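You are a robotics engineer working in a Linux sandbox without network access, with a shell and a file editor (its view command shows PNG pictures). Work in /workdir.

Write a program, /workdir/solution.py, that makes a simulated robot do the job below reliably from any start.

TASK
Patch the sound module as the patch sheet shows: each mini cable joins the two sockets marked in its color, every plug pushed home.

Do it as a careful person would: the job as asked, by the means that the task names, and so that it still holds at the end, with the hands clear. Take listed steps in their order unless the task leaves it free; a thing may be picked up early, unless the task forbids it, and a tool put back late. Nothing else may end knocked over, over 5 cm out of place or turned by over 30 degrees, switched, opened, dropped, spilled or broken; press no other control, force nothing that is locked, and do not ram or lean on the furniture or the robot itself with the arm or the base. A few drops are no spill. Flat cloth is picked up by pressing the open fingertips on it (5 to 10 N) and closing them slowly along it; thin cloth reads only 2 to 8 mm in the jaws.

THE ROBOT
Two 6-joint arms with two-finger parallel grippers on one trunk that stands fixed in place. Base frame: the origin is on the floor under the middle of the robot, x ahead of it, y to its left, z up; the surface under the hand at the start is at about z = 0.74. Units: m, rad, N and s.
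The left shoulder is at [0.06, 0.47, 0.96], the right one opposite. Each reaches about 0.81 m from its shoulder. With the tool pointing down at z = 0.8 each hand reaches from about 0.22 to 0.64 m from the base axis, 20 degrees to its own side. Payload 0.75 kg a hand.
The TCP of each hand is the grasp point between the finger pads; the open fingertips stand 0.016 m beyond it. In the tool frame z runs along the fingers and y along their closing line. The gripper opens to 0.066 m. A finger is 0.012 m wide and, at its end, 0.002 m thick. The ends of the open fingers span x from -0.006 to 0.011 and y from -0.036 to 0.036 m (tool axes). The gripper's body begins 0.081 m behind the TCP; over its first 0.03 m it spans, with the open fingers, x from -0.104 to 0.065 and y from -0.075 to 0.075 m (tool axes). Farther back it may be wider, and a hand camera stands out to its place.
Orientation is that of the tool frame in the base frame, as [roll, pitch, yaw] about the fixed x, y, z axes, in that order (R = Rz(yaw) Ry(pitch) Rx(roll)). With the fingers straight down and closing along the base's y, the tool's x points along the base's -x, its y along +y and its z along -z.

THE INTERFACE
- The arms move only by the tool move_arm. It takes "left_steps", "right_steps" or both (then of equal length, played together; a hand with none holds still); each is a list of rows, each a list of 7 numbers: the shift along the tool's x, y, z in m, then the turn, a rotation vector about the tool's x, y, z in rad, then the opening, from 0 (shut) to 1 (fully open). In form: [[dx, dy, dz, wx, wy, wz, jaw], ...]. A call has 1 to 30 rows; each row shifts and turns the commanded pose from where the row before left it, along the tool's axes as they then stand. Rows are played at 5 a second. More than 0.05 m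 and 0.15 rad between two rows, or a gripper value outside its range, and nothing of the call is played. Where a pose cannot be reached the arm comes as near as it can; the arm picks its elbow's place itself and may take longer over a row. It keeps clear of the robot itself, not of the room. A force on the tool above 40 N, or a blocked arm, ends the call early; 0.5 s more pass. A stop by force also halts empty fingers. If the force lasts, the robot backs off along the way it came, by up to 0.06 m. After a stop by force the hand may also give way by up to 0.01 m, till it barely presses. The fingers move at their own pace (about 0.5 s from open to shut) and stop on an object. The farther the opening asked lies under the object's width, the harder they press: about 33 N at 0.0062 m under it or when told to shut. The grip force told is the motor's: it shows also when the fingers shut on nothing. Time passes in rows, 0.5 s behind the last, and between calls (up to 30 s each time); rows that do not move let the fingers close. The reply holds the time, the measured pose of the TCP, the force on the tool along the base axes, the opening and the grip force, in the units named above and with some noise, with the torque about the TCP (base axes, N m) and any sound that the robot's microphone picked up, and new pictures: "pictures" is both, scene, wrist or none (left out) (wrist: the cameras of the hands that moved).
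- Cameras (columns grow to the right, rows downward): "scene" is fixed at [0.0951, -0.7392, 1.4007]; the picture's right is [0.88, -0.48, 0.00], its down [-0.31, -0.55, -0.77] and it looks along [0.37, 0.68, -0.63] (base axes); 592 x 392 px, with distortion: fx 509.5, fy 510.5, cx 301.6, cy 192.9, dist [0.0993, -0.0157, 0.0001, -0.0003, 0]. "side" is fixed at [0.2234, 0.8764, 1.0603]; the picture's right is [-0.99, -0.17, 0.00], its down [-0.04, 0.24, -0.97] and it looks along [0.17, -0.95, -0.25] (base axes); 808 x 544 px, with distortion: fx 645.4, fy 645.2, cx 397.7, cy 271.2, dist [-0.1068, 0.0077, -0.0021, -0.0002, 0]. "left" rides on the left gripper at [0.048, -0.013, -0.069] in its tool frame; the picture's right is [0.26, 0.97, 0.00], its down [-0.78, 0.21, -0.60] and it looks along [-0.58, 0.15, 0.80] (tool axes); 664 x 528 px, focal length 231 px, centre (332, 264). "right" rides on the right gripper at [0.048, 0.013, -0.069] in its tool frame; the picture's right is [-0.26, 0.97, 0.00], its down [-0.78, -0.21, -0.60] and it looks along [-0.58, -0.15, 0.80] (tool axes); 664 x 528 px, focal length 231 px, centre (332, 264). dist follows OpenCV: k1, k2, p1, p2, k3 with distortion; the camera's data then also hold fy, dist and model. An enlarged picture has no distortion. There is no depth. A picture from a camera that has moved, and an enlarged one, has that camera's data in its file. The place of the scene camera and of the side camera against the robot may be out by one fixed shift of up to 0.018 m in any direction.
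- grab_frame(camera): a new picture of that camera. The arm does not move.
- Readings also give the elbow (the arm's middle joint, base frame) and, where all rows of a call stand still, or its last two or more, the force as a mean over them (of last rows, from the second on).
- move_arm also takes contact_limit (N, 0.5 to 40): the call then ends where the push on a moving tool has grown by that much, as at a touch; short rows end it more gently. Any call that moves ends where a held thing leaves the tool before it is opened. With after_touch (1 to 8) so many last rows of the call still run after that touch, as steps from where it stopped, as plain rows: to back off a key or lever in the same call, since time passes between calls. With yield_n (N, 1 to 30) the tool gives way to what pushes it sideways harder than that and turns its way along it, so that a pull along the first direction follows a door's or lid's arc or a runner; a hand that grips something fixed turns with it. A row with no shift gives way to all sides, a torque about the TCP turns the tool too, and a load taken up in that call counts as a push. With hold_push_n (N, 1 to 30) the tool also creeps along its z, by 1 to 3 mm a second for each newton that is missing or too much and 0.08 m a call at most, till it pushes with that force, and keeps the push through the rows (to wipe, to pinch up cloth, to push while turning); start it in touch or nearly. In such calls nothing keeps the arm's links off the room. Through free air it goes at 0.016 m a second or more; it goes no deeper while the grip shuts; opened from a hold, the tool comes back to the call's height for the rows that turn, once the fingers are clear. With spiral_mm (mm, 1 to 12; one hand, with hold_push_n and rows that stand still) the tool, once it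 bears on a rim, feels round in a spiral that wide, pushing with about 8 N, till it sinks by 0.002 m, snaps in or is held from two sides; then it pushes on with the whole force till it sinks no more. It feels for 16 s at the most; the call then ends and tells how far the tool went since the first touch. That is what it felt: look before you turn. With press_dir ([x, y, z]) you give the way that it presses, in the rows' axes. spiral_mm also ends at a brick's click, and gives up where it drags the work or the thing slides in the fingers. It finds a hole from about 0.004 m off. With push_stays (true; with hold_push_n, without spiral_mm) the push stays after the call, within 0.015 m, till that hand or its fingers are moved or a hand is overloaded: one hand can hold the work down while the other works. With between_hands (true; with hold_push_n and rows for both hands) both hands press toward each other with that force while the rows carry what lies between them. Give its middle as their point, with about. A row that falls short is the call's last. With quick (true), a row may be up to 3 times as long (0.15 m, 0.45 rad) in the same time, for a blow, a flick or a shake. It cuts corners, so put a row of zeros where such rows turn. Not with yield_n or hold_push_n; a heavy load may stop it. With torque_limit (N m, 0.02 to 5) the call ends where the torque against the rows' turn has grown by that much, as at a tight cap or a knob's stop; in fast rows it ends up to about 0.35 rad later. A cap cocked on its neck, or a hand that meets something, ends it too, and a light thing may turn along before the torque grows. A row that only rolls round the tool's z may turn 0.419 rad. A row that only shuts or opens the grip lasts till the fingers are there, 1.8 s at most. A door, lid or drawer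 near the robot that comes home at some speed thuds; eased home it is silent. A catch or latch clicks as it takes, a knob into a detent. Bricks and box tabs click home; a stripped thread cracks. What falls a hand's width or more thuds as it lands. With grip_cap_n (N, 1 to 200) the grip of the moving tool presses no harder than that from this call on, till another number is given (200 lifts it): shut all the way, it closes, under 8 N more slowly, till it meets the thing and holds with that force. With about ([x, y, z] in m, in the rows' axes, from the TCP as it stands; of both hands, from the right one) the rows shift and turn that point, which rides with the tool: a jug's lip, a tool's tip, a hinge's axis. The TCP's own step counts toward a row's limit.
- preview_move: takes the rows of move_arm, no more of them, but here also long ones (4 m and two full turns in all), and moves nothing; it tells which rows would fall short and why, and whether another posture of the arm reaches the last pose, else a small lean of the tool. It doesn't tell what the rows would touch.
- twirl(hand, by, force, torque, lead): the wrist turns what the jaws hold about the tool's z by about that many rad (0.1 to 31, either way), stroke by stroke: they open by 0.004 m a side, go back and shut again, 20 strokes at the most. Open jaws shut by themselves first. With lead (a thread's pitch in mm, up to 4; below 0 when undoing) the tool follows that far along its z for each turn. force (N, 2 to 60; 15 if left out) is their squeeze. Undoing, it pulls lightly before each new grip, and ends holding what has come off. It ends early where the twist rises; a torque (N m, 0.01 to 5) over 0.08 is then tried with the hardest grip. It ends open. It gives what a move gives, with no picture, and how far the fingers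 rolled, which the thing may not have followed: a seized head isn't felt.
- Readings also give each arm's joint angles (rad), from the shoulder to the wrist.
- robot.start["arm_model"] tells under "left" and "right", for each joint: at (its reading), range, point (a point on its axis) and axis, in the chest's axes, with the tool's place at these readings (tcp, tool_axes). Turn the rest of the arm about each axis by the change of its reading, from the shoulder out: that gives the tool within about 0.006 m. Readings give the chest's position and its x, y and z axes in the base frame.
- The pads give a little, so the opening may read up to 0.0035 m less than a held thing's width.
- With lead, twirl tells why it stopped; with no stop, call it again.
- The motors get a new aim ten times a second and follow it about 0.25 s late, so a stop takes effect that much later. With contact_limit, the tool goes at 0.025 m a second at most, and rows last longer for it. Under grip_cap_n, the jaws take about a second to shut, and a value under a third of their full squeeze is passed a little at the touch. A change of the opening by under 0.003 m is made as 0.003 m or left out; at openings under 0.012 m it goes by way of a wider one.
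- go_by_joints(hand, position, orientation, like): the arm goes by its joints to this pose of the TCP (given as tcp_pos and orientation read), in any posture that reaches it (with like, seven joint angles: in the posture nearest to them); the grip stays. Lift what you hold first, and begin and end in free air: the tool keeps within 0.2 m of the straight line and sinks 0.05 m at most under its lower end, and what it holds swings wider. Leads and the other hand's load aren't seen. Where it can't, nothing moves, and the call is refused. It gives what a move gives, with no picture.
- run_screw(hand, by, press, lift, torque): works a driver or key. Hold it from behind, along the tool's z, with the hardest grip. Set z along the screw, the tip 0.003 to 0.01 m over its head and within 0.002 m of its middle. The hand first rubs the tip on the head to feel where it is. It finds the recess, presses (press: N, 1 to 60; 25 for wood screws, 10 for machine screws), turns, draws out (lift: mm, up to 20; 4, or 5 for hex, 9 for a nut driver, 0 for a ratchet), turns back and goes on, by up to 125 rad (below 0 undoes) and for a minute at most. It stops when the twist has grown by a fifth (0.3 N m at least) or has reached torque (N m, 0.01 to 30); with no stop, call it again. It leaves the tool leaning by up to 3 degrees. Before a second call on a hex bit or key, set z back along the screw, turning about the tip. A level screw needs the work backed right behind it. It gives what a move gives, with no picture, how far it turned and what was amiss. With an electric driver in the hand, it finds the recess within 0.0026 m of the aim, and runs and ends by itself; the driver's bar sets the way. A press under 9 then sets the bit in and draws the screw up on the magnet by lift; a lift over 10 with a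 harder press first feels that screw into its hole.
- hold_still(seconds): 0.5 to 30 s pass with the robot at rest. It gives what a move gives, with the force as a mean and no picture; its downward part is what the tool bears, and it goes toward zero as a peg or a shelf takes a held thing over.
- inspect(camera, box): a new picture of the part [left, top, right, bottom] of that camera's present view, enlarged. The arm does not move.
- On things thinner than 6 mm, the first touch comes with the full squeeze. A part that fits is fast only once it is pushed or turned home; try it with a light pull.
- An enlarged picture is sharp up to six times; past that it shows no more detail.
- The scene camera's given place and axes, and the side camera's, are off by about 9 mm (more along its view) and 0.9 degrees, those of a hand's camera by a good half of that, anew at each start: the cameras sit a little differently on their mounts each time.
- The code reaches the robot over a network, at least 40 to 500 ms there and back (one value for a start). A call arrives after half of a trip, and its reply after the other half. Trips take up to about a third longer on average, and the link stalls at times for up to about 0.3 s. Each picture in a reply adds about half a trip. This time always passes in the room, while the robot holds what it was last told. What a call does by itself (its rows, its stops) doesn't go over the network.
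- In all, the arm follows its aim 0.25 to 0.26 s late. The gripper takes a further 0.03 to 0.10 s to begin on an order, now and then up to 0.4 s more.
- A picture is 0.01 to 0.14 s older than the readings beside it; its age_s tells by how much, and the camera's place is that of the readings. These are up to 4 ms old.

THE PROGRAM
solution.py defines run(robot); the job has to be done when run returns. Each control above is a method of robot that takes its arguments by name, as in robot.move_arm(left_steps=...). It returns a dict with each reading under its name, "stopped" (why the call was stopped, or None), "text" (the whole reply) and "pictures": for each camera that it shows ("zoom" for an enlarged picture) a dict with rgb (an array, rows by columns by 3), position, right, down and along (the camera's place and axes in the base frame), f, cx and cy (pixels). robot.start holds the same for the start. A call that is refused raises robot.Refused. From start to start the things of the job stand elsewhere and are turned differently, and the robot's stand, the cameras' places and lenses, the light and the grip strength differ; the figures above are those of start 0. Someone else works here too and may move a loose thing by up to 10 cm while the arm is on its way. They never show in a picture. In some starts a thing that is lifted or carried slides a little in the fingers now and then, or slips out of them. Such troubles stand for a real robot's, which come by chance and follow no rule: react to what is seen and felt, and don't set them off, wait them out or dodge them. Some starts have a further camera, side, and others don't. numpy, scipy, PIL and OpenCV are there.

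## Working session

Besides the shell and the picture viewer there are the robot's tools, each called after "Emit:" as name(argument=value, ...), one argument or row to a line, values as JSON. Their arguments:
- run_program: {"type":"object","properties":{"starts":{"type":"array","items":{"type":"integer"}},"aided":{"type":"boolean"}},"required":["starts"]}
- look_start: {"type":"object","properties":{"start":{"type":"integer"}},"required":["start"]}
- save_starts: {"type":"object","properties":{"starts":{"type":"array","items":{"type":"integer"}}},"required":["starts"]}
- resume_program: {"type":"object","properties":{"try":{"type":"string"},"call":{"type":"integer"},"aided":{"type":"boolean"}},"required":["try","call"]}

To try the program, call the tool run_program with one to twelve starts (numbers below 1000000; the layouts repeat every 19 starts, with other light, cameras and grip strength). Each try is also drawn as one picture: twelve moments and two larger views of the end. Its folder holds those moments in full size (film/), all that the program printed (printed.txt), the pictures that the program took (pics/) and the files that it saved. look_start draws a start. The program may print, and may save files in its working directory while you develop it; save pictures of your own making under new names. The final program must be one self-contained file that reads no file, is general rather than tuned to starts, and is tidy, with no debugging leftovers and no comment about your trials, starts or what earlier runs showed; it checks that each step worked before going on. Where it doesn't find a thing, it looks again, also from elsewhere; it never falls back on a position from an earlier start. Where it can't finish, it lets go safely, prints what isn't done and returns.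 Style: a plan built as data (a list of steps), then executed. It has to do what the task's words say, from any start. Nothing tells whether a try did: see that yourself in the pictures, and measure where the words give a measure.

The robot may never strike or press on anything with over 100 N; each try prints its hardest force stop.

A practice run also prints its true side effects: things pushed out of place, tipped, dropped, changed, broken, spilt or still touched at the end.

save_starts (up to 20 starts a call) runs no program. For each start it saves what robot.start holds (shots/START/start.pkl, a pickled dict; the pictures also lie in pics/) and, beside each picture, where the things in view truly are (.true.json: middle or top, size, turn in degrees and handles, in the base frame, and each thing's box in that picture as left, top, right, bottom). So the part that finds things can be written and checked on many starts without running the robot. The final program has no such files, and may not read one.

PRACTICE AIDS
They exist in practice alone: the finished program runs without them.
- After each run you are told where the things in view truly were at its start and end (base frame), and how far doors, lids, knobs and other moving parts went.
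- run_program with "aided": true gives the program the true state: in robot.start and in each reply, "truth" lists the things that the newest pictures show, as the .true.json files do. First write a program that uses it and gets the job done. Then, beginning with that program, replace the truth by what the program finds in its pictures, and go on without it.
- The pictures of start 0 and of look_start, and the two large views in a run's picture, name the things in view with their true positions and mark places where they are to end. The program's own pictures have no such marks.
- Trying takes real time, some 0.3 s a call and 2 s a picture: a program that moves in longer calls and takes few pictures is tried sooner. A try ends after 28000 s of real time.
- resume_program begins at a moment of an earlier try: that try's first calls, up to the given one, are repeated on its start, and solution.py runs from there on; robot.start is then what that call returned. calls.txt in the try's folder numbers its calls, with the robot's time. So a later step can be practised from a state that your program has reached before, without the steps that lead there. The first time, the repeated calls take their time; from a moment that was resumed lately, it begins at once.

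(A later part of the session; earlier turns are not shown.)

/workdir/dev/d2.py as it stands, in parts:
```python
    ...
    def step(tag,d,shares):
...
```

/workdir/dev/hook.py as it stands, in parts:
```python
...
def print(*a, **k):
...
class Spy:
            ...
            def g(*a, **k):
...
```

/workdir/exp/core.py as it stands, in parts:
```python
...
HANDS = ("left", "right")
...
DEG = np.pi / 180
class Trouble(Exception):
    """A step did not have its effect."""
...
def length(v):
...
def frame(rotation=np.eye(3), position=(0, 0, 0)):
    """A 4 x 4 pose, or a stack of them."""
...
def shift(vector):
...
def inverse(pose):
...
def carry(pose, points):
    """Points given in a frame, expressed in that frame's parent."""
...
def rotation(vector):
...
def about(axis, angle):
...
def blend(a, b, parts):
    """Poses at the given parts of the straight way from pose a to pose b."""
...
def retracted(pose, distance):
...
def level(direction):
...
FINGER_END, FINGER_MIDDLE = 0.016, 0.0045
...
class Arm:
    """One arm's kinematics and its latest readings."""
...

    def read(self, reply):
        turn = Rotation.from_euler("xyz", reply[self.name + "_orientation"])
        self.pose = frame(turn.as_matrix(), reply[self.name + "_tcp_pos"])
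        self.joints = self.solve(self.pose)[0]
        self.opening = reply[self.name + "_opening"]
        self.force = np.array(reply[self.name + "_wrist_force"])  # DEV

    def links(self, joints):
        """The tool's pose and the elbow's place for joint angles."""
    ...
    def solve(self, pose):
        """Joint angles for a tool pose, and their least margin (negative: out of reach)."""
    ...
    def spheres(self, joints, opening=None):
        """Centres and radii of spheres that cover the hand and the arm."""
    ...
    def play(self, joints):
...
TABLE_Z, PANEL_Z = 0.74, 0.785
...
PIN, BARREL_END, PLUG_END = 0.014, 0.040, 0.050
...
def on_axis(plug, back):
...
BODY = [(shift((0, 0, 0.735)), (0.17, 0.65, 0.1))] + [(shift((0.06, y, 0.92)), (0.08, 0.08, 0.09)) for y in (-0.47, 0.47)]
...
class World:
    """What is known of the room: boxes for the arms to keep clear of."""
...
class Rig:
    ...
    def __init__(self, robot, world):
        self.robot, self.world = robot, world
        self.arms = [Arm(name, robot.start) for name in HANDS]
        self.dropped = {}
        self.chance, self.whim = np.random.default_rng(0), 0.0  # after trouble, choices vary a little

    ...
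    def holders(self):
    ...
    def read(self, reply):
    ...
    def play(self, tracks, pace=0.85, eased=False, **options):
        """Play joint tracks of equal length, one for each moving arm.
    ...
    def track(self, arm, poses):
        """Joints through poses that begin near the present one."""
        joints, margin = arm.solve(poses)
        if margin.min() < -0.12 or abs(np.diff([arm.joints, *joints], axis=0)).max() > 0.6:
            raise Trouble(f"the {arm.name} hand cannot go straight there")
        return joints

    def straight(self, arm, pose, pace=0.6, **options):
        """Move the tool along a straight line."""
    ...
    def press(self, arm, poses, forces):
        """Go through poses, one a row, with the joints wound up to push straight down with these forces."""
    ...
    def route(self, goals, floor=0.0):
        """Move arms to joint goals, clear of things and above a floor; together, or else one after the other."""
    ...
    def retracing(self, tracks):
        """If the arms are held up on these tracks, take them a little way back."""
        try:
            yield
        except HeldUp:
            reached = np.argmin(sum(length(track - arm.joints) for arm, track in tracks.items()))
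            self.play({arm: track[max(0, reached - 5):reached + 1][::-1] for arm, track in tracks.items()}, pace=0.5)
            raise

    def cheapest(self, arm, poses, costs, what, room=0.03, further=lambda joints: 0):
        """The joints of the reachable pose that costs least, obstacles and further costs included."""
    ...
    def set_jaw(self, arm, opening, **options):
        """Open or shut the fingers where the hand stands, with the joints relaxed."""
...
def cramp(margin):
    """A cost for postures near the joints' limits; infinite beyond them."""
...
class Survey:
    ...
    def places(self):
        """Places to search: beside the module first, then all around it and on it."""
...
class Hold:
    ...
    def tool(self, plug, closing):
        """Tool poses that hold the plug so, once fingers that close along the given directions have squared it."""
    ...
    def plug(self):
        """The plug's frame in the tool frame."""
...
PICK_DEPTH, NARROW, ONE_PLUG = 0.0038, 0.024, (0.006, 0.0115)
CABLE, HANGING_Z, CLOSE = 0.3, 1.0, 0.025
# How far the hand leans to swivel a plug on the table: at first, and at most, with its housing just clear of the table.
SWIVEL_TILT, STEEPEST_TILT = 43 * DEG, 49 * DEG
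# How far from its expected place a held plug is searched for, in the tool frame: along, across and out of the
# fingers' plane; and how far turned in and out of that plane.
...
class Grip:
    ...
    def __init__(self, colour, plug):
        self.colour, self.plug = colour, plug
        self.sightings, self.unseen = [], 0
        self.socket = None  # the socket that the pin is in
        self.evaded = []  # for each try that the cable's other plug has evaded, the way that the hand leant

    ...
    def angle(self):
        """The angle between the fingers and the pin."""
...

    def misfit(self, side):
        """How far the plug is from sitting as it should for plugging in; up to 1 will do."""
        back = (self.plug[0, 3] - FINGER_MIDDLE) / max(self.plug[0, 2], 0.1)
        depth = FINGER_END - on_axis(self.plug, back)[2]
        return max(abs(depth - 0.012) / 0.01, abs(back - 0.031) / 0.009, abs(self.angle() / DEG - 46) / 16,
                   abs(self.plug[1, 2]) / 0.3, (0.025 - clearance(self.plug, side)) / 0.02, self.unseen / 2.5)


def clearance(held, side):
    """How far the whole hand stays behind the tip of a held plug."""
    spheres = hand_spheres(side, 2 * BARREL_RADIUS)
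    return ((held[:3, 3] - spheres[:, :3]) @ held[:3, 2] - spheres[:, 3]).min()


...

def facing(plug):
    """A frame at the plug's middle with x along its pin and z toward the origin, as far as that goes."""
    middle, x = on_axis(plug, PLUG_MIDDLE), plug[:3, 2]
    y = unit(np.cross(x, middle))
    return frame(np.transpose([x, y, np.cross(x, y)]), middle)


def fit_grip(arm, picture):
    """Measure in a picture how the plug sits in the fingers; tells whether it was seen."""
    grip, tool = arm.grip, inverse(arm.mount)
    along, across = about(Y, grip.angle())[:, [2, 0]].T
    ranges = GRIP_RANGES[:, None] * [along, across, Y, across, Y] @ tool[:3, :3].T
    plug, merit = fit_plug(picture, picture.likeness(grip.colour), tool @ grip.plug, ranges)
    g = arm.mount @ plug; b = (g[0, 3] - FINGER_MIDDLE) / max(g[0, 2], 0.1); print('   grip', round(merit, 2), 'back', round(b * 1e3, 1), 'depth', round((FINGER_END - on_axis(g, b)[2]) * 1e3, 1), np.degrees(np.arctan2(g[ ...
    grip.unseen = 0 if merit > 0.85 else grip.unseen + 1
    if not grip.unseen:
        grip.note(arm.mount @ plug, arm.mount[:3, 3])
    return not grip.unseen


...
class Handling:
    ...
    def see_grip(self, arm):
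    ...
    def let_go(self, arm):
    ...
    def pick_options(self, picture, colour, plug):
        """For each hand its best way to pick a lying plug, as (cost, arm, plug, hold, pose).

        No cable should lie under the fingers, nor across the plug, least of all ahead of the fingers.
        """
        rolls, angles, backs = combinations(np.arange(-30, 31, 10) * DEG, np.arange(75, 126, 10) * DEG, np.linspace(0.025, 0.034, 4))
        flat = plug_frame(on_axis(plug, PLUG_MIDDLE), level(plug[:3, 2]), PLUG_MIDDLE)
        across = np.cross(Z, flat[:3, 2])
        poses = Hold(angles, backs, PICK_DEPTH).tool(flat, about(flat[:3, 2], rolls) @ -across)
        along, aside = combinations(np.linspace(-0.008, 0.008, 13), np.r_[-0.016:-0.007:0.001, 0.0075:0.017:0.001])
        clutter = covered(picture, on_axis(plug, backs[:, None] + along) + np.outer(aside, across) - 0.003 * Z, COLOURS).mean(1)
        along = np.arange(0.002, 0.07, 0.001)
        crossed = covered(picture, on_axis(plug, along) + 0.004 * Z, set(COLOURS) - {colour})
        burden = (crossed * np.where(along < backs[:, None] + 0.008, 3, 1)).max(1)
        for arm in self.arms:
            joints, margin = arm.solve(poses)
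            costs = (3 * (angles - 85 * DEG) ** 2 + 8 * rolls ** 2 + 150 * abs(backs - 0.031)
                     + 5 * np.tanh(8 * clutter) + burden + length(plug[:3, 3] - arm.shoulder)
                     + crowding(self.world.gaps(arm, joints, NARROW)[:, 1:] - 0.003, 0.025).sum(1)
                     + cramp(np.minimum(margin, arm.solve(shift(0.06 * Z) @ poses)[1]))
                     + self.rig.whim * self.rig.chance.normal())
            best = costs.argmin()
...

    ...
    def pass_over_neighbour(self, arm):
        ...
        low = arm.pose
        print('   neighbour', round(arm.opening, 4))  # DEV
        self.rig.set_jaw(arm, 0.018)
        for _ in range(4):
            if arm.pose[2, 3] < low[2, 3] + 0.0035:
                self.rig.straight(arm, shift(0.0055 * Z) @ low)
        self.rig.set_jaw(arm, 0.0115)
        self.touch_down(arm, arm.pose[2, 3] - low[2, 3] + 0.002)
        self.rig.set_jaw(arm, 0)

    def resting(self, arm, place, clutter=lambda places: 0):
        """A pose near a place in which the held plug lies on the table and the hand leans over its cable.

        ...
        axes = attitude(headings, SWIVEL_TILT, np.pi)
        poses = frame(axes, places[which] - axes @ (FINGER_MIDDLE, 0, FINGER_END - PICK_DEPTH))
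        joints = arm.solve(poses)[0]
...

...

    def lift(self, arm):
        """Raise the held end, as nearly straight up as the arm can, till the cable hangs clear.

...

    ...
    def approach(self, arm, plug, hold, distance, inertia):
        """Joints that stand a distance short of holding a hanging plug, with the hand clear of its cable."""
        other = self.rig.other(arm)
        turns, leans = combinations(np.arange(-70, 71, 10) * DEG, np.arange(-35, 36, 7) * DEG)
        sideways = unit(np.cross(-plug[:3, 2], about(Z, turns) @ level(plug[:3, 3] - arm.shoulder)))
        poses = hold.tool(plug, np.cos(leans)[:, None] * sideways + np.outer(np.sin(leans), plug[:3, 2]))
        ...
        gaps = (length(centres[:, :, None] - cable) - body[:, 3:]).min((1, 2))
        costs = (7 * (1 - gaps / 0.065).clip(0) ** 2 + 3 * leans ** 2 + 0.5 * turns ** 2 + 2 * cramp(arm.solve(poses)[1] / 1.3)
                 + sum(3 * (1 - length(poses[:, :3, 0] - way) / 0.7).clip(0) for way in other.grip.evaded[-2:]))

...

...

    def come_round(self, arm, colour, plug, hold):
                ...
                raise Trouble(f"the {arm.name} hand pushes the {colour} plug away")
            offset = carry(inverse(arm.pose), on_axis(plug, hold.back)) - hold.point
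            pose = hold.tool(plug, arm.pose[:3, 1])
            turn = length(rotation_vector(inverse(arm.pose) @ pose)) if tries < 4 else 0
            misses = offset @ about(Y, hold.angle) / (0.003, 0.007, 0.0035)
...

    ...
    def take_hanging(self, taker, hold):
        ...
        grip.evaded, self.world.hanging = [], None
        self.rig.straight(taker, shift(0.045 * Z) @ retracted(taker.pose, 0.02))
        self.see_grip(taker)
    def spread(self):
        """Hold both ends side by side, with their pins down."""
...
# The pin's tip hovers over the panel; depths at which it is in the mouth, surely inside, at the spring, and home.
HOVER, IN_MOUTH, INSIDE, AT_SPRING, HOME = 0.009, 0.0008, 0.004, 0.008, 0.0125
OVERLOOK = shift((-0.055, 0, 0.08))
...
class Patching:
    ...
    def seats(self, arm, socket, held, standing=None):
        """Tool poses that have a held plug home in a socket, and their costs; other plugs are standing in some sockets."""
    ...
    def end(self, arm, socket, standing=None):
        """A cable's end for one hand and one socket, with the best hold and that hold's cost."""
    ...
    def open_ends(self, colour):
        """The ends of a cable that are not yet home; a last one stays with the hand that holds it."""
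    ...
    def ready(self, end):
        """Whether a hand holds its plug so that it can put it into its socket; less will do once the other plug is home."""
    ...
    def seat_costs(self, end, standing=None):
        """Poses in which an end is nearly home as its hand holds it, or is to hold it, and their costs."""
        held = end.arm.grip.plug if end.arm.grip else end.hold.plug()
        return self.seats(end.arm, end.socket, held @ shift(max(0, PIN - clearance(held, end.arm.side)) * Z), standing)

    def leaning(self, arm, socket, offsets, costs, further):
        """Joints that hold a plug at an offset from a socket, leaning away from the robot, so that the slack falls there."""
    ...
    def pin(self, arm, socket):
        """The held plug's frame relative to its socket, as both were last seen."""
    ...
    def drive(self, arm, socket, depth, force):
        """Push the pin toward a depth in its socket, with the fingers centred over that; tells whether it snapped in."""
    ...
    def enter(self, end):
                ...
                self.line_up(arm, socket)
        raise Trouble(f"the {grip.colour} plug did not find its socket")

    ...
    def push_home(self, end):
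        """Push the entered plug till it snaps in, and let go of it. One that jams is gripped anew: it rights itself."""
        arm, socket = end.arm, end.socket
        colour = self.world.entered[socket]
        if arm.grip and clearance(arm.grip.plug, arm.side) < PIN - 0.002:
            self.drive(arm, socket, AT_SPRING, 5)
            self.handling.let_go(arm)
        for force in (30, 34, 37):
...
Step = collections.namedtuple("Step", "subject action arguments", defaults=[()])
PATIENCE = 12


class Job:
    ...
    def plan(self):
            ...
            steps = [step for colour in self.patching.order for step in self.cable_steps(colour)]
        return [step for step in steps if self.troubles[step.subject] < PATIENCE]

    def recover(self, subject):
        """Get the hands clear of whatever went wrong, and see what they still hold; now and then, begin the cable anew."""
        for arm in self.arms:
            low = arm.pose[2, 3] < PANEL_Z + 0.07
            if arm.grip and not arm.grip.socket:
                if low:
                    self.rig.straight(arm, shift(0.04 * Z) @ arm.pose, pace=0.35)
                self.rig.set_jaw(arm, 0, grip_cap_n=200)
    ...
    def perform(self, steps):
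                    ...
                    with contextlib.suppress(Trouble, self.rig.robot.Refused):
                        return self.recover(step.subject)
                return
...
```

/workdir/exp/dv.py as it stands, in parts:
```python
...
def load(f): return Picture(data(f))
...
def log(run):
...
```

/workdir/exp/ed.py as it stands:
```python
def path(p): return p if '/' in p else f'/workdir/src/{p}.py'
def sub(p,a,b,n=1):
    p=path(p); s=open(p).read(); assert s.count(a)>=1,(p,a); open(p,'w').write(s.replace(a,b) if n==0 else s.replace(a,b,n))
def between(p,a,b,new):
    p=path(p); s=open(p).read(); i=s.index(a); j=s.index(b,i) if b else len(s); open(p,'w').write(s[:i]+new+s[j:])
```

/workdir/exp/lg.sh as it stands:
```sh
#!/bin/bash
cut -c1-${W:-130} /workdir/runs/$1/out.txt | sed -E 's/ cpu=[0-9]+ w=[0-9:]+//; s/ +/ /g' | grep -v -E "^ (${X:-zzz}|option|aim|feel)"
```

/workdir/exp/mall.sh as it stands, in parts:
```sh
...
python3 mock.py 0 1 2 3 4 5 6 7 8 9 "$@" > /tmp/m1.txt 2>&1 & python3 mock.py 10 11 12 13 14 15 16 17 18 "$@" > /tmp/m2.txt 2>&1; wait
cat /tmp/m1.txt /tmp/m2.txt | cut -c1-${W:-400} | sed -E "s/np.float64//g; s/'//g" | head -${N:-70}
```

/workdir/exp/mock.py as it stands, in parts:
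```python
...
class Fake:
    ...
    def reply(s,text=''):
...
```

```bash
cd /workdir && X="home|over|panel|try|touch|resting" W=150 exp/lg.sh 030_start31 | sed -n '/89 t=140/,/109 t=164/p'; echo; X="home|over|panel|touch|resting" W=150 exp/lg.sh 030_start28 | sed -n '/54 t=101/,/76 t=130/p'; grep -h "standing" runs/030_start*/out.txt -B1 | grep -A1 "drive 3" | grep -v "^--" | paste - - | sed -E 's/ +/ /g' | cut -c1-170
```

```text
[89 t=140] enter ('left', (1, 1), 48)
 grip 1.11 back 30.7 depth 8.6 [51.7 3.7]
 pin [ 3.1 -6.6 30.4] [-0.7 -0.3] 132 0.83 [-4. 5.6 1. ] 2
 grip 1.2 back 30.5 depth 9.0 [61.4 2.3]
 pin [-0.8 -0.8 7.9] [-1.8 -0.3] 134 0.84 [ 0.8 -0.4 1.8] 3
 grip 1.18 back 30.9 depth 9.0 [51.4 3.5]
 pin [ 1.2 -2.7 9.4] [-0.2 -1.1] 138 0.84 [-0.9 0.9 1.8] 1
 grip 1.16 back 31.3 depth 10.1 [50.6 3.2]
 pin [ 1.9 -0.6 9. ] [ 0.3 -1.2] 135 0.84 [0. 0.2 1. ] 2
 grip 1.16 back 31.2 depth 9.7 [50.8 3.5]
 pin [ 1.2 -1.8 8.5] [ 0.4 -1.5] 131 0.81 [ 0.5 -0.9 0.9] 3
 standing 1.19 [ 0.5 -0.1 -3.3] [ 0.3 -2. ] rim 3.3 held [-0.3 0.6 -3.3] [ 0.3 -0.9 3.8]
 drive 5 False [ 0.2 -0.7 -4.7] [-2.3 3.8 3.8]
 standing 1.2 [ 0.6 -0.2 -7.5] [ 0.8 -2.2] rim 7.4 held [-0.3 0.6 -7.5] [-2.3 3.8 3.8]
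[103 t=156] push_home ('left', (1, 1), 48)
 drive 30 False [ 0.1 -0.7 -6.5] [-4.9 5.5 5.4]
 standing 1.05 [ -2. 0.5 -12.4] [-2.9 -0.6] rim 12.8 held [ -0.4 0.4 -13.6] [-4.9 5.5 5.4]
 standing 1.03 [ -1.7 0.3 -12.5] [-2.8 -0.8] rim 12.8 held [ -0.3 0.4 -13.6] [-4.9 5.5 5.4]
[109 t=164] pick red

[54 t=101] enter ('left', (1, 1), 48)
 grip 1.2 back 30.7 depth 2.7 [63.9 -2.3]
 pin [ 2.6 1.9 28.7] [-0.1 0.3] 258 0.83 [-3.1 0.9 1.7] 4
 grip 1.19 back 30.6 depth 2.2 [65.7 -3. ]
 pin [-1.8 -0.4 9. ] [0.1 0.9] 219 0.78 [1.4 0. 2.2] 5
 try -0.3 [0. 0. 0.]
 grip 1.18 back 30.6 depth 2.3 [64.6 -2.6]
 pin [ 3.4 -1.4 7. ] [-1. 1.7] 223 0.74 [-0.4 0.1 2.7] 6
 standing 1.11 [-0.1 -1.9 -4.2] [-3.1 0.2] rim 3.8 held [-0.1 -0.7 -4.1] [-3.1 1.3 4.7]
 drive 5 False [-1.1 1.2 -3.9] [ 2.5 -2.7 3.5]
 standing 1.09 [-0. -2.5 -7. ] [-2.1 -2.6] rim 6.9 held [-0.3 -0.3 -7.1] [ 2.5 -2.7 3.5]
[64 t=113] push_home ('left', (1, 1), 48)
 drive 5 False [-0.9 0.9 -0.9] [ 1.2 -2.2 2.6]
[66 t=118] take_standing ('left', (1, 1), 48)
 standing 1.28 [-0.1 -1.4 -8.1] [-1.6 0.5] rim 7.3 held [ 1.9 1.2 -10. ] [-0.8 0.8 -2.8]
 regrip [ 0.1 -1.4 0.1]
 shut 0.0097 [-0.1 -0.9 -0.4]
 HEARD 72 heard: snap
 drive 30 True [ 0.3 0.4 -6.3] [-6.1 0.9 1.1]
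 standing 0.9 [ 0.3 -0.9 -14.6] [ 0.2 -1.9] rim 14.6 held [ -1.8 0.3 -14.6] [-6.1 0.9 1.1]
[76 t=130] hover ('right', (1, 2), 48)
 drive 30 True [-0.2 -0.8 -5.8] [5. 7.2 0.1]	 standing 1.13 [ 0.1 0.2 -14.5] [-0.4 -1. ] rim 14.3 held [ 0.4 1. -14.7] [5. 7.2 0.1]
 drive 30 False [-0.3 0.3 -6. ] [-3.7 5. 4.3]	 standing 1.01 [ 0.6 0.2 -10.1] [2.4 0.2] rim 10.4 held [ 0.6 0.8 -13. ] [-3.7 5. 4.3]
 drive 34 True [-1.2 -0.7 -3.5] [-0.9 0.6 3.5]	 standing 0.86 [ -2.4 -0.1 -14. ] [-3.5 -0.8] rim 14.3 held [ -0.9 1.6 -16.9] [-0.9 0.6 3.5]
 drive 30 True [-0.1 -0.9 -7.8] [-3. -1.8 0.1]	 standing 0.83 [ -0.5 -0.4 -14.6] [-3. -0.8] rim 14.2 held [ 3.2 -0.1 -15.5] [-3. -1.8 0.1]
 drive 30 False [-0.7 -0.1 -8.2] [ 0.5 -0.2 3.8]	 standing 0.98 [ -0.3 -0.1 -10.7] [-2.6 -1. ] rim 10.4 held [ 0.9 0.2 -11.5] [ 0.5 -0.2 3.8]
 drive 34 True [-0.3 0.2 -4.3] [-0.5 5.1 1.6]	 standing 0.8 [ -0.8 0.9 -14.4] [-1.8 1.5] rim 14.4 held [ -0.4 1.4 -18.3] [-0.5 5.1 1.6]
 drive 30 False [-0.3 0.2 -5.7] [ 2.6 -1.7 4.7]	 standing 0.96 [ -0.9 -0.1 -10.4] [-5.2 0.1] rim 9.8 held [ 2.9 -0.5 -12.5] [ 2.6 -1.7 4.7]
 drive 30 True [ 0.3 0.4 -6.3] [-6.1 0.9 1.1]	 standing 0.9 [ 0.3 -0.9 -14.6] [ 0.2 -1.9] rim 14.6 held [ -1.8 0.3 -14.6] [-6.1 0.9 1.1]
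 drive 30 True [-0.1 -0.3 -6.5] [-1.2 -2.1 4.3]	 standing 0.97 [ -1.3 -0.9 -14.3] [-2.7 -2.2] rim 14.2 held [ 2.2 1.3 -14.6] [-1.2 -2.1 4.3]
 drive 30 True [-0.8 -0.4 -6.1] [2.2 2.9 4.8]	 standing 0.97 [ 1. 1. -15.1] [-1.9 -0.2] rim 14.3 held [ 1.4 0.7 -15.7] [2.2 2.9 4.8]
 drive 30 True [-0. 0.5 -6. ] [-8. 4.3 5. ]	 standing 1.03 [ 0.4 0.4 -14. ] [0.8 1.6] rim 14.1 held [ 0.7 0.3 -14.4] [-8. 4.3 5. ]
 drive 30 True [-0.9 -2.2 -8.9] [4.4 3.1 0.5]	 standing 1.01 [ -2. -0.8 -14.1] [-3. -2.5] rim 14.2 held [ 3.2 0.4 -16.1] [4.4 3.1 0.5]
 drive 30 False [ 0.1 -0.7 -6.5] [-4.9 5.5 5.4]	 standing 1.05 [ -2. 0.5 -12.4] [-2.9 -0.6] rim 12.8 held [ -0.4 0.4 -13.6] [-4.9 5.5 5.4]
 drive 30 True [-1.5 0.1 -6.1] [ 3.5 1.1 -2.3]	 standing 1.06 [ -2.8 -0.9 -13.8] [-3.8 -0.7] rim 14.5 held [ 0.3 0.2 -17. ] [ 3.5 1.1 -2.3]
 drive 30 True [-0.5 -0.9 -5.3] [-0.8 -1.2 2.6]	 standing 1.19 [ -2. -3.2 -14.2] [-4.4 -7.5] rim 14.3 held [ 0.1 0.3 -16.6] [-0.8 -1.2 2.6]
 drive 30 True [ 0.8 -0.3 -6.4] [-6.1 -5.2 3.8]	 standing 1.12 [ -1.9 -0.3 -14.4] [-4.4 -1.1] rim 14.3 held [ 0.7 -0.2 -16.5] [-6.1 -5.2 3.8]
 drive 30 True [-0.3 -0.5 -6.2] [0.7 0.2 3.3]	 standing 0.92 [ 0.4 -0. -14.2] [ 0.7 -0.5] rim 14.2 held [ 1. -0.1 -14.3] [0.7 0.2 3.3]
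 drive 30 True [-0.2 0.7 -6.5] [-0.3 -1. 1.6]	 standing 0.9 [ -0.2 -0.4 -14.2] [-0.8 -1.1] rim 14.1 held [ 1.2 -0.1 -15.4] [-0.3 -1. 1.6]
 drive 30 True [-0.1 -1.1 -6.4] [-0.4 2.6 8.3]	 standing 0.94 [ -0.7 -0.8 -14.2] [-0.6 -1.2] rim 14.4 held [ 0.9 0.2 -16.1] [-0.4 2.6 8.3]
 drive 30 True [-0. 0.5 -6.1] [-0.4 -0.4 4.4]	 standing 1.01 [ 0.5 -0.1 -14.9] [-1.1 -0.1] rim 14.4 held [ 2.3 0.4 -14.8] [-0.4 -0.4 4.4]
 drive 30 True [ 0.5 0.7 -6.2] [ 2.5 -2. 2.5]	 standing 0.91 [ -0.5 0.2 -14.2] [ 0. -0.] rim 14.4 held [ 0.9 0.4 -14.6] [ 2.5 -2. 2.5]
 drive 30 True [-0.2 -0.8 -6.2] [-1.4 -1. 3.8]	 standing 1.16 [ -1.3 -0.4 -14.3] [-3.3 -0.5] rim 14.2 held [ 0.2 -0.6 -14.8] [-1.4 -1. 3.8]
 drive 30 True [-0.4 0.8 -6.5] [-3. 1.4 2.1]	 standing 1.11 [ -0.7 -0.1 -14.6] [-2.5 -0.1] rim 14.4 held [ 1.5 0.1 -16.1] [-3. 1.4 2.1]
```

```bash
cd /workdir/exp && cat > t78.py <<'E'
from dv import *
run,n=sys.argv[1],int(sys.argv[2]); L=log(run); st=pickle.load(open(f'../runs/{run}/start.pkl','rb'))
e=L[n]; print(e['text'][:600]); w=World(); vars(w).update(e['world']); print(w.panel[:3,3])
for k,name in enumerate(HANDS):
    if name+'_steps' not in e['kw']: continue
    arm=Arm(name,st); a=e['arms'][k]; arm.opening=a['opening']; q=a['joints']+a['lead']; P=arm.links(q)[0]
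    for i,row in enumerate(e['kw'][name+'_steps']):
        P=P@frame(rotation(row[3:6]),row[:3]); j,m=arm.solve(P); c,r=arm.spheres(j)
        G=[]
        for pose,half in BODY:
            b=abs(c-pose[:3,3])-half; g=length(b.clip(0))+b.max(-1).clip(None,0)-r; G.append((round(g.min(),3),int(g.argmin())))
        if i>=int(sys.argv[3]): print(name,i+1,P[:3,3].round(3),j.round(2),G)
E
python3 t78.py 030_start32 203 11 | sed 's/np.float64//g'; grep -h -E "pop|SHORT|slipped|moved" ../runs/029_start*/out.txt ../runs/030_start*/out.txt | cut -c1-140; grep -h "drive 3" ../runs/029_start*/out.txt | awk '{print $2,$3}' | sort | uniq -c
```

```text
time: 268.6
left_tcp_pos: [0.3338, 0.0232, 0.8297]
left_orientation: [2.725, -0.686, 0.131]
left_wrist_force: [0.9, -0.7, 1.1]
left_moment: [0.01, -0.02, 0.18]
left_opening: 0.0061
left_finger_force: 33.2
left_joint angles: [1.199, 0.531, 0.0, 1.852, -1.358, 0.497, -0.798]
left_elbow: [0.1338, 0.2809, 1.189]
left hand out of reach, approached as far as the arm can: row 15 (row 15: the arm would meet the robot's body; short by 0.01 m and 0.105 rad)
right_tcp_pos: [0.2987, -0.2392, 1.104]
right_orientation: [3.137, 0.429, -2.644]
right_wrist_force: [-0.7, 0.6, 2.2]
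right_moment: [-0.06, 0.06, -0
[0.4755 0.0511 0.785 ]
left 12 [0.335 0.025 0.833] [-1.2   0.52  1.84  1.29  0.52  0.68] [((0.015), 4), ((0.394), 9), ((0.162), 23)]
left 13 [0.332 0.026 0.825] [-1.2   0.54  1.85  1.32  0.51  0.75] [((0.004), 4), ((0.391), 9), ((0.161), 23)]
left 14 [0.329 0.027 0.816] [-1.2   0.55  1.86  1.36  0.49  0.81] [((-0.003), 4), ((0.39), 9), ((0.16), 23)]
left 15 [0.326 0.028 0.807] [-1.21  0.56  1.87  1.39  0.48  0.87] [((-0.007), 4), ((0.389), 9), ((0.159), 23)]
left 16 [0.323 0.029 0.798] [-1.21  0.58  1.88  1.43  0.47  0.92] [((-0.007), 4), ((0.39), 9), ((0.158), 23)]
left 17 [0.32 0.03 0.79] [-1.21  0.6   1.89  1.47  0.46  0.96] [((-0.007), 4), ((0.39), 9), ((0.157), 23)]
left 18 [0.318 0.031 0.782] [-1.21  0.61  1.89  1.5   0.46  0.99] [((-0.006), 4), ((0.391), 9), ((0.157), 23)]
left 19 [0.316 0.032 0.773] [-1.21  0.63  1.89  1.54  0.45  1.  ] [((-0.006), 4), ((0.392), 9), ((0.156), 23)]
left 20 [0.315 0.032 0.767] [-1.22  0.65  1.9   1.57  0.45  1.  ] [((-0.005), 4), ((0.393), 9), ((0.156), 23)]
left 21 [0.314 0.033 0.763] [-1.22  0.65  1.9   1.59  0.45  1.01] [((-0.005), 4), ((0.394), 9), ((0.156), 23)]
left 22 [0.314 0.033 0.762] [-1.22  0.66  1.9   1.59  0.45  1.01] [((-0.005), 4), ((0.394), 9), ((0.156), 23)]
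right 12 [ 0.297 -0.24   1.102] [ 0.86 -0.34  1.84 -0.15  1.26  0.38] [((0.278), 11), ((0.189), 2), ((0.612), 9)]
right 13 [ 0.298 -0.239  1.1  ] [ 0.86 -0.34  1.84 -0.15  1.26  0.38] [((0.276), 11), ((0.188), 2), ((0.611), 9)]
right 14 [ 0.299 -0.239  1.098] [ 0.85 -0.34  1.85 -0.15  1.25  0.38] [((0.275), 11), ((0.187), 2), ((0.61), 9)]
right 15 [ 0.3   -0.238  1.096] [ 0.85 -0.33  1.85 -0.15  1.25  0.38] [((0.273), 11), ((0.187), 2), ((0.609), 9)]
right 16 [ 0.3   -0.238  1.094] [ 0.85 -0.33  1.85 -0.15  1.24  0.38] [((0.272), 11), ((0.186), 2), ((0.608), 9)]
right 17 [ 0.301 -0.238  1.093] [ 0.85 -0.33  1.86 -0.15  1.24  0.38] [((0.271), 11), ((0.186), 2), ((0.607), 9)]
right 18 [ 0.301 -0.237  1.091] [ 0.85 -0.33  1.86 -0.15  1.23  0.38] [((0.27), 11), ((0.185), 2), ((0.607), 9)]
right 19 [ 0.302 -0.237  1.09 ] [ 0.85 -0.33  1.86 -0.15  1.23  0.38] [((0.269), 11), ((0.185), 2), ((0.606), 9)]
right 20 [ 0.302 -0.237  1.09 ] [ 0.85 -0.32  1.86 -0.15  1.23  0.38] [((0.269), 11), ((0.185), 2), ((0.606), 9)]
right 21 [ 0.302 -0.237  1.089] [ 0.85 -0.32  1.86 -0.15  1.22  0.38] [((0.269), 11), ((0.184), 2), ((0.606), 9)]
right 22 [ 0.302 -0.237  1.089] [ 0.85 -0.32  1.86 -0.15  1.22  0.38] [((0.268), 11), ((0.184), 2), ((0.606), 9)]
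   HEARD 481 heard: pop, pop
green: the module has moved
yellow: the yellow cable slipped out of the left hand
red: the module has moved
green: the module has moved
yellow: the yellow cable slipped out of the right hand
yellow: the yellow cable slipped out of the right hand
   SHORT 92 n: row 3 (row 3: joint 2 at its end (1 is at the shoulder); short by 0.042 m and 0.07 rad)
   SHORT 203 n: row 15 (row 15: the arm would meet the robot's body; short by 0.01 m and 0.105 rad)
      8 30 False
     47 30 True
      5 34 True
```

```bash
cd /workdir
python3 - <<'E'
import sys; sys.path.insert(0,'exp')
from ed import *
# ---- holds
between('i_hold','# How far the hand leans to swivel','# How far from its expected','''# How far the hand leans to swivel a plug on the table, and how much farther till its housing is just clear of the table.
SWIVEL_TILT, FURTHER_TILT = 43 * DEG, 5 * DEG
PIVOT = np.array([FINGER_MIDDLE, 0, FINGER_END - PICK_DEPTH])
DRAWN_IN = np.array([0.001, 0, -0.002])  # how closing fingers shift a hanging plug
''')
sub('i_hold','''        self.sightings, self.unseen = [], 0
''','''        self.sightings, self.unseen, self.failures = [], 0, 0
''')
between('i_hold','    def misfit(self, side):','def clearance','''    def reach(self):
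        """How far back from the pin's tip the fingers meet the plug's axis, and how deep along their own length."""
        back = (self.plug[0, 3] - FINGER_MIDDLE) / max(self.plug[0, 2], 0.1)
        return back, FINGER_END - on_axis(self.plug, back)[2]

    def misfit(self, side):
        """How far the plug is from sitting as it should for entering a socket; up to 1 will do."""
        back, depth = self.reach()
        return 0.3 * self.failures + max(
            abs(depth - 0.011) / 0.012, abs(back - 0.03) / 0.01, abs(self.angle() / DEG - 48) / 18, abs(self.plug[1, 2]) / 0.3,
            (0.026 - clearance(self.plug, side)) / 0.02, 0.72 * np.sqrt(self.unseen))

    def firm(self, side):
        """Whether the plug can be pushed home as it is held."""
        return self.reach()[1] > 0.005 and clearance(self.plug, side) > PIN + 0.005


''')
sub('i_hold','merit > 0.85 else','merit > 0.72 else')
sub('i_hold','np.linspace(0.025, 0.034, 4))','np.linspace(0.0215, 0.0305, 4))')
sub('i_hold','150 * abs(backs - 0.031)','200 * abs(backs - 0.0245)')
between('i_hold','        poses = frame(axes, places[which] - axes @ (FINGER','    def lift(self','''        poses = frame(axes, places[which] - axes @ PIVOT)
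        joints, margins = arm.solve(np.array([poses, retracted(poses, 0.03), steeper(poses)]))
        gaps = self.world.gaps(arm, joints)[..., 1:].min((0, 2))
        costs = (costs[which] + 0.8 * abs(joints[0] - arm.joints)[:, 3:].sum(1) + np.where(gaps > 0.006, 0, np.inf)
                 + 2 * cramp(margins.min(0)))
        j = self.rig.cheapest(arm, poses, costs, "a free place on the table"); k = length(joints[0] - j).argmin(); print('   resting', (places[which[k]] - place).round(3), round(headings[k] / DEG), round(costs[k], 1), (j - arm.joints).round(1), gaps[k].min().round(3))  # DEV
        return arm.links(self.rig.cheapest(arm, poses, costs, "a free place on the table"))[0]

    def swivel(self, arm, pose):
        """Press the rear of the lightly held plug on the table, so that it turns between the fingers; then grip it hard."""
        self.rig.route({arm: arm.solve(retracted(pose, 0.03))[0]})
        arm.grip.plug = frame(about(Y, 60 * DEG - arm.grip.angle()), PIVOT) @ shift(-PIVOT) @ arm.grip.plug
        for _ in range(3):
            poses = np.vstack([blend(arm.pose, pose, np.array([0.3, 0.6, 0.8, 1])), blend(pose, steeper(pose), np.array([0, 0.4, 0.7, 1, 1]))])
            self.rig.press(arm, poses, (0, 0, 1, 3, 3, 3, 3, 3, 0))
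            print('   swivel', (carry(arm.pose, PIVOT)[2] - TABLE_Z).round(4), arm.force)  # DEV
            if self.see_grip(arm) and clearance(arm.grip.plug, arm.side) > 0.012:
                break
            pose = shift(((carry(arm.pose, PIVOT) - carry(pose, PIVOT))[2] - 0.007) * Z) @ pose
        self.rig.straight(arm, shift(0.03 * Z) @ arm.pose, pace=0.5)
        self.rig.set_jaw(arm, 0, grip_cap_n=200)

''')
sub('i_hold','def facing(plug):','''def steeper(pose):
    """A pose for swivelling, with the hand leant as far as it may."""
    return pose @ frame(about(Y, FURTHER_TILT), PIVOT) @ shift(-PIVOT)


def facing(plug):''')
sub('i_hold','''        """Joints that stand a distance short of holding a hanging plug, with the hand clear of its cable."""''',
'''        """Joints that stand a distance short of holding a hanging plug, with the hand clear of its cable.

        The cable has to pass on the hand's inner side, or it would catch on the housing once the hands are level.
        """''')
sub('i_hold','''+ 2 * cramp(arm.solve(poses)[1] / 1.3)
                 + sum(''','''+ 2 * cramp(arm.solve(poses)[1] / 1.3)
                 + 3 * (arm.side * leans < -0.01) + sum(''')
sub('i_hold','''            offset = carry(inverse(arm.pose), on_axis(plug, hold.back)) - hold.point
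            pose = hold.tool(plug, arm.pose[:3, 1])
''','''            offset = carry(inverse(arm.pose), on_axis(plug, hold.back)) + DRAWN_IN - hold.point
            pose = hold.tool(plug, arm.pose[:3, 1]) @ shift(DRAWN_IN)
''')
sub('i_hold','''shift(0.045 * Z) @ retracted(taker.pose, 0.02))''','''shift(0.04 * Z + 0.03 * level(taker.shoulder - taker.pose[:3, 3])) @ taker.pose)''')
# ---- rig
sub('g_rig','''if margin.min() < -0.12 or''','''if margin.min() < min(-0.12, arm.solve(arm.pose)[1] - 0.03) or''')
sub('g_rig','''take them a little way back."""''','''take them a little way back; all the way if a cable joins them."""''')
sub('g_rig','''            self.play({arm: track[max(0, reached - 5):reached + 1][::-1] for''','''            first = 0 if len(self.holders()) == 2 else max(0, reached - 5)
            self.play({arm: track[first:reached + 1][::-1] for''')
sub('g_rig','''        self.dropped = {}
''','''        self.dropped = {}  # for each colour, where its cable was let go or lost
        self.time = 0.0
''')
sub('g_rig','''    def read(self, reply):
''','''    def read(self, reply):
        self.time = reply["time"]
''')
# ---- sockets
sub('j_socket','0.008, 0.0125','0.008, 0.0137')
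sub('j_socket','''        for _ in range(4):
            unready = [end for end in self.open_ends(colour) if not self.ready(end)]
            if not unready:
                return self.handling.spread()
''','''        for _ in range(4):
            if all(map(self.ready, self.open_ends(colour))):
                self.handling.spread()
                for arm in self.arms:
                    self.handling.see_grip(arm)
            unready = [end for end in self.open_ends(colour) if not self.ready(end)]
            if not unready:
                return
''')
between('j_socket','        held = end.arm.grip.plug if end.arm.grip else end.hold.plug()','    def leaning','''        arm, (poses, costs) = end.arm, self.seats(end.arm, end.socket, end.hold.plug(), standing)
        if not arm.grip:
            return poses, costs
        held = arm.grip.plug @ shift(max(0, PIN + 0.002 - clearance(arm.grip.plug, arm.side)) * Z)
        poses, held_costs = self.seats(arm, end.socket, held, standing)
        return poses, held_costs + (0 if arm.grip.firm(arm.side) else costs.clip(0, 20) / 2)

''')
sub('j_socket','''        raise Trouble(f"the {grip.colour} plug did not find its socket")''','''        grip.failures += 1
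        raise Trouble(f"the {grip.colour} plug did not find its socket")''')
sub('j_socket','''        if arm.grip and clearance(arm.grip.plug, arm.side) < PIN - 0.002:
            self.drive(arm, socket, AT_SPRING, 5)
''','''        if arm.grip and not arm.grip.firm(arm.side):
            if self.pin(arm, socket)[2, 3] > 0.001 - AT_SPRING:
                self.drive(arm, socket, AT_SPRING, 5)
''')
sub('j_socket','''One that jams is gripped anew: it rights itself."""''','''One that is held too flat or jams is gripped anew."""''')
# ---- job
sub('k_job','PATIENCE = 12\n','PATIENCE, TIME_LIMIT = 12, 1400\n')
sub('k_job','''        return [step for step in steps if self.troubles[step.subject] < PATIENCE]''','''        return [step for step in steps if self.troubles[step.subject] < PATIENCE and self.rig.time < TIME_LIMIT]''')
sub('k_job','''    def recover(self, subject):''','''    def recover(self, subject, trouble):''')
sub('k_job','''anew."""
        for arm in self.arms:
''','''anew."""
        if isinstance(trouble, HeldUp) and [arm.grip.socket for arm in self.rig.holders()] == [None, None]:
            # The cable between the hands has caught on one of them.
            self.handling.let_go(min(self.arms, key=lambda arm: arm.pose[2, 3]))
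        for arm in self.arms:
''')
sub('k_job','self.recover(step.subject)','self.recover(step.subject, trouble)')
E
cat exp/mall.sh dev/d1.py; cat exp/mock.py
```

```text
#!/bin/bash
cd /workdir/exp
python3 mock.py 0 1 2 3 4 5 6 7 8 9 "$@" > /tmp/m1.txt 2>&1 & python3 mock.py 10 11 12 13 14 15 16 17 18 "$@" > /tmp/m2.txt 2>&1; wait
cat /tmp/m1.txt /tmp/m2.txt | cut -c1-${W:-400} | sed -E "s/np.float64//g; s/'//g" | head -${N:-70}
def run(robot):
    job = fresh(robot)
    try:
        while (plan := job.plan()) and job.troubles.total() < 14:
            job.perform(plan)
        job.finish()
    except Exception: tb()
import sys; sys.path.insert(0,'/workdir/exp')
import core, pickle, time, traceback, numpy as np
from core import *
np.set_printoptions(precision=3, suppress=True, linewidth=190)
LAY=pickle.load(open('/workdir/exp/lay.pkl','rb'))
WIRING={'green':[(1,1),(1,2)],'yellow':[(1,0),(1,3)],'red':[(0,3),(2,4)],'purple':[(0,1),(1,4)],'blue':[(0,4),(2,5)],'orange':[(0,2),(1,5)]}
V='-v' in sys.argv; BAND='-b' in sys.argv
core.print=(lambda *a,**k: print(*a)) if V else (lambda *a,**k: print('    !',*a) if not str(a[0]).startswith(' ') else None)
class Fake:
    class Refused(Exception): pass
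    def __init__(s,n):
        s.start=pickle.load(open(f'/workdir/shots/{n}/start.pkl','rb')); s.arms=[Arm(h,s.start) for h in HANDS]
        s.cmd={a.name:a.pose.copy() for a in s.arms}; s.t=0; s.job=None; s.worst={}; s.step=''; s.times={}; s.info=None; s.band=None; s.needs={}
    def tick(s,dt): s.t+=dt; s.times[s.step.split()[0]]=s.times.get(s.step.split()[0],0)+dt
    def reply(s,text=''):
        r=dict(text=text,stopped=None,time=s.t)
        for a in s.arms:
            T=a.links(a.joints)[0]
            r.update({a.name+'_tcp_pos':T[:3,3],a.name+'_orientation':Rotation.from_matrix(T[:3,:3]).as_euler('xyz'),a.name+'_opening':a.opening,a.name+'_wrist_force':[0,0,0]})
        return r
    def note(s,k,v):
        if v<s.worst.get(k,(9,))[0]: s.worst[k]=(round(float(v),3),s.step,s.info)
    def move_arm(s,**kw):
        n=max(len(kw.get(a.name+'_steps',[])) for a in s.arms); assert 1<=n<=30,n
        pressing=sys._getframe(2).f_code.co_name=='press'
        for i in range(n):
            for a in s.arms:
                if a.name+'_steps' in kw:
                    row=np.array(kw[a.name+'_steps'][i]); assert length(row[:3])<=.05 and length(row[3:6])<=.15 and 0<=row[6]<=1,(row,s.step)
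                    s.cmd[a.name]=s.cmd[a.name]@frame(rotation(row[3:6]),row[:3]); q,m=a.solve(s.cmd[a.name])
                    a.joints=np.clip(a.joints,q-a.play(q),q+a.play(q)); a.opening=row[6]*.066 or .0095
                    s.info=(a.name,[sys._getframe(k).f_code.co_name for k in (2,3,4)],i,n,q.round(2).tolist()); s.note('margin',m)
                    if not pressing and s.job.world.panel is not None:
                        g=s.job.world.gaps(a,a.joints)
                        if 'pick' not in s.step or 'swivel' in s.info[1]: s.note('table',g[0])
                        s.note('deck',g[1:4].min()); s.note('module',g[4:6].min())
                        if len(g)>7: s.note('plugs',g[6:-1].min() if a.opening<.02 else 1)
                        if len(g)>6: s.note('sheet',g[-1])
            s.note('arms',gap_between(s.arms,[a.joints for a in s.arms]))
            s.band_step()
        s.tick(n/5+0.8)
        return s.reply('snap' if pressing and n==7 and sys._getframe(4).f_code.co_name=='push_home' and sys._getframe(3).f_locals['force']>10 else '')
    def band_step(s):
        J=s.job; G=[a.grip for a in J.arms]; col=[g.colour for g in G if g]
        if not col or not BAND: s.band=None; return
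        plugs=[]
        for a,g in zip(s.arms,G):
            if g: plugs.append(a.links(a.joints)[0]@g.plug)
            else:
                k=[k for k in J.world.seated if J.world.entered[k]==col[0]]
                if not k: s.band=None; return
                plugs.append(plug_frame(J.world.socket(k[0]),-Z,PIN))
        E=np.array([on_axis(p,PLUG_END+.012) for p in plugs]); S=[a.spheres(a.joints) for a in s.arms]
        C=np.vstack([c for c,r in S]); R=np.hstack([r for c,r in S])+.001
        if s.band is None: s.band=np.linspace(E[0],E[1],40); s.prev=(E,C)
        E0,C0=s.prev; n=int(max(abs(C-C0).max(),abs(E-E0).max())/.002)+2; B=s.band
        for f in np.linspace(0,1,n+1)[1:]:
            c=C0+(C-C0)*f; B[[0,-1]]=E0+(E-E0)*f
            for it in range(3):
                for _ in range(2): B[1:-1]=(B[:-2]+B[2:]+B[1:-1])/3
                d=B[1:-1,None]-c; l=length(d); B[1:-1]+=(d/l[...,None]*(R-l).clip(0)[...,None]).sum(1)
            w=np.r_[0,np.cumsum(length(np.diff(B,axis=0)))]; B=np.transpose([np.interp(np.linspace(0,w[-1],40),w,x) for x in B.T])
        s.band=B; s.prev=(E,C); need=w[-1]+.024; s.needs.setdefault(s.step,[]).append(round(need*1000))
        if not (s.info[1][1]=='straight' and s.info[1][2]=='take_hanging'): s.note('-need',-need)
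    def grab_frame(s,camera): pass
    def hold_still(s,seconds): s.tick(seconds+.3); return s.reply()
class Pic:
    def __init__(s,pose): s.pose=pose
    def shows(s,p): return np.ones(p.shape[:-1],bool)
    def likeness(s,c): return np.zeros((8,8),np.float32)
    def pixel(s,p): return p[...,:2]*0
def trial(n,seed=0):
    rng=np.random.default_rng(n+100*seed); L=LAY[n]; robot=Fake(n); job=robot.job=Job(robot)
    def look(arm,target=None,size=0):
        robot.tick(.4)
        if target is not None:
            px=arm.lens.pixel(carry(inverse(arm.pose@arm.mount),target)); robot.note('view',min(px.min(),(arm.lens.size-px).min())/1000)
        return Pic(arm.pose@arm.mount)
    job.rig.look=look
    PANEL.find=lambda p,g,s,m=(): inverse(p.pose)@L['panel']; PANEL.last=(0,0,0); core.find_mount=lambda p,m,o: m
    def read_sheet():
        guess=frame(about(Y,-SHEET_SLOPE),job.world.panel[:3,3]+(0.22,0,0.135)); job.world.sheet=guess@shift(0.04*Z)
        arm=sorted(job.arms,key=lambda arm:-arm.side*guess[1,3])[0]; other=job.rig.other(arm)
        job.rig.route({arm:job.survey.view(arm,guess[:3,3],0.36,60*DEG),other:other.home}); job.world.sheet=L['sheet']; job.world.wiring=WIRING
    job.survey.read_sheet=read_sheet
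    lying={c:[plug_frame(np.array(p),about(Z,np.radians(y-90))[:,0],0.025) for p,y in v.items()] for c,v in L['plugs'].items()}
    for c in WIRING: lying.setdefault(c,[plug_frame(np.array([.38,-.4,.745]),-X,.025)])
    hang={}
    def plugs_in(picture,colour,plane,spread,*a):
        holders=[a for a in job.arms if a.grip]
        if holders:
            if 0 not in hang or length(hang[0][:3,2]-plane[:3,0])>1e-3: hang[0]=plug_frame(plane[:3,3]+rng.normal(size=3)*(.025,.025,.005)*(1 if spread>.05 else .4),unit(-Z+rng.normal(size=3)*.12),PLUG_MIDDLE)
            return [hang[0]]
        return [p for p in lying[colour] if length(on_axis(p,PLUG_MIDDLE)[:2]-plane[:2,3])<spread+.01]
    core.plugs_in=plugs_in
    def fit_grip(arm,picture):
        g=arm.grip
        if not hasattr(g,'seen'):
            g.seen=1
            if sys._getframe(2).f_code.co_name=='swivel': g.plug=Hold(rng.uniform(49,58)*DEG,rng.uniform(.028,.036),rng.uniform(.003,.006)).plug()
            else: g.plug=plug_frame(on_axis(g.plug,.033),unit(g.plug[:3,2]+(.03,0,-.03)+rng.normal(size=3)*(.03,.1,.03)),.033+rng.normal()*.0015)
        return True
    core.fit_grip=fit_grip; core.fit_plug=lambda picture,likeness,plug,*a: (plug,1)
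    for name in ('take_standing','swivel','lift','take_hanging','hover','spread','enter','push_home','put_down','resting'):
        for o in (job.handling,job.patching):
            if hasattr(o,name):
                def wrap(f,name=name):
                    def g(*a):
                        before=robot.step
                        robot.step=' '.join([name+('.pick' if name in ('swivel','put_down') else ''),(before+' -').split()[1]]+[f'{e.arm.name[0]}{e.socket}{round(float(e.hold.angle)/DEG)}' for e in a[:1] if isinstance(e,End)])
                        if V: print(robot.step)
                        try: return f(*a)
                        finally: robot.step=before
                    return g
                setattr(o,name,wrap(getattr(o,name)))
    if '-f' in sys.argv:
        done=set(); H=job.handling; P=job.patching
        def once(k): return k not in done and not done.add(k)
        plug_in=P.plug_in; let_go=H.let_go; swivel=H.swivel; cs=list(WIRING); cs=cs[n%6:]+cs[:n%6]
        def my_plug_in(c):
            half=bool(set(WIRING[c])&job.world.seated); arm=job.rig.holders()[0]
            if c==cs[0] and half and once(c):
                at=arm.pose[:3,3]*(1,1,0)+(-.03,0,0); at[2]=.79 if job.world.over_module(at,0) else .745
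                lying[c]=[plug_frame(at,about(Z,rng.uniform(0,6.3))[:,0],PLUG_MIDDLE)]; arm.opening=0; job.rig.check_grips()
            if c==cs[1] and half and once(c): arm.grip.plug=Hold(72*DEG,.03,.004).plug(); raise Trouble('fault bad last')
            if c==cs[2] and once(c): job.troubles[c]+=3; raise Trouble('fault restart')
            return plug_in(c)
        my_plug_in.__name__='plug_in'; P.plug_in=my_plug_in
        def my_let_go(arm):
            if not arm.grip.socket and arm.pose[2,3]<.8:
                p=arm.pose@arm.grip.plug; lying[arm.grip.colour]=[plug_frame(on_axis(p,.03)*(1,1,0)+.745*Z,level(p[:3,2]),.03)]
            let_go(arm)
        H.let_go=my_let_go
        def my_swivel(arm,pose):
            swivel(arm,pose)
            if arm.grip.colour==cs[3] and once(cs[3]): arm.grip.plug=Hold(75*DEG,.03,.004).plug()
        H.swivel=my_swivel
    t0=time.process_time()
    def named(step):
        def f(*a):
            robot.step=f"{step.action.__name__} {step.subject} "+' '.join(f'{e.arm.name[0]}{e.socket}{round(float(e.hold.angle)/DEG)}' for e in a[:1] if isinstance(e,End))
            if V: print(robot.step)
            step.action(*a)
        return step._replace(action=f)
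    while plan:=job.plan(): job.perform([named(s) for s in plan])
    robot.step='finish'; job.finish()
    print(n,'seated',len(job.world.seated),'t',round(robot.t),'cpu',round(time.process_time()-t0),dict(job.troubles),''.join(c[0] for c in job.patching.order))
    lim=dict(margin=-.03,table=.005,deck=.01,module=.001,plugs=.003,sheet=.01,arms=.02,view=.03); lim["-need"]=-.28
    print('    ',{k:v for k,v in robot.worst.items() if v[0]<lim[k]})
    if V: print(*[f'{k} {v[::2]}' for k,v in robot.needs.items() if max(v)>275],sep='\n')
    return robot
Arm.give=lambda s,f: np.zeros(6)
if __name__=='__main__':
    for n in [int(a) for a in sys.argv[1:] if a.isdigit()] or range(19):
        try: r=trial(n)
        except Exception: print(n,traceback.format_exc(limit=-1)[-300:])
    print({k:round(v) for k,v in r.times.items()})
```

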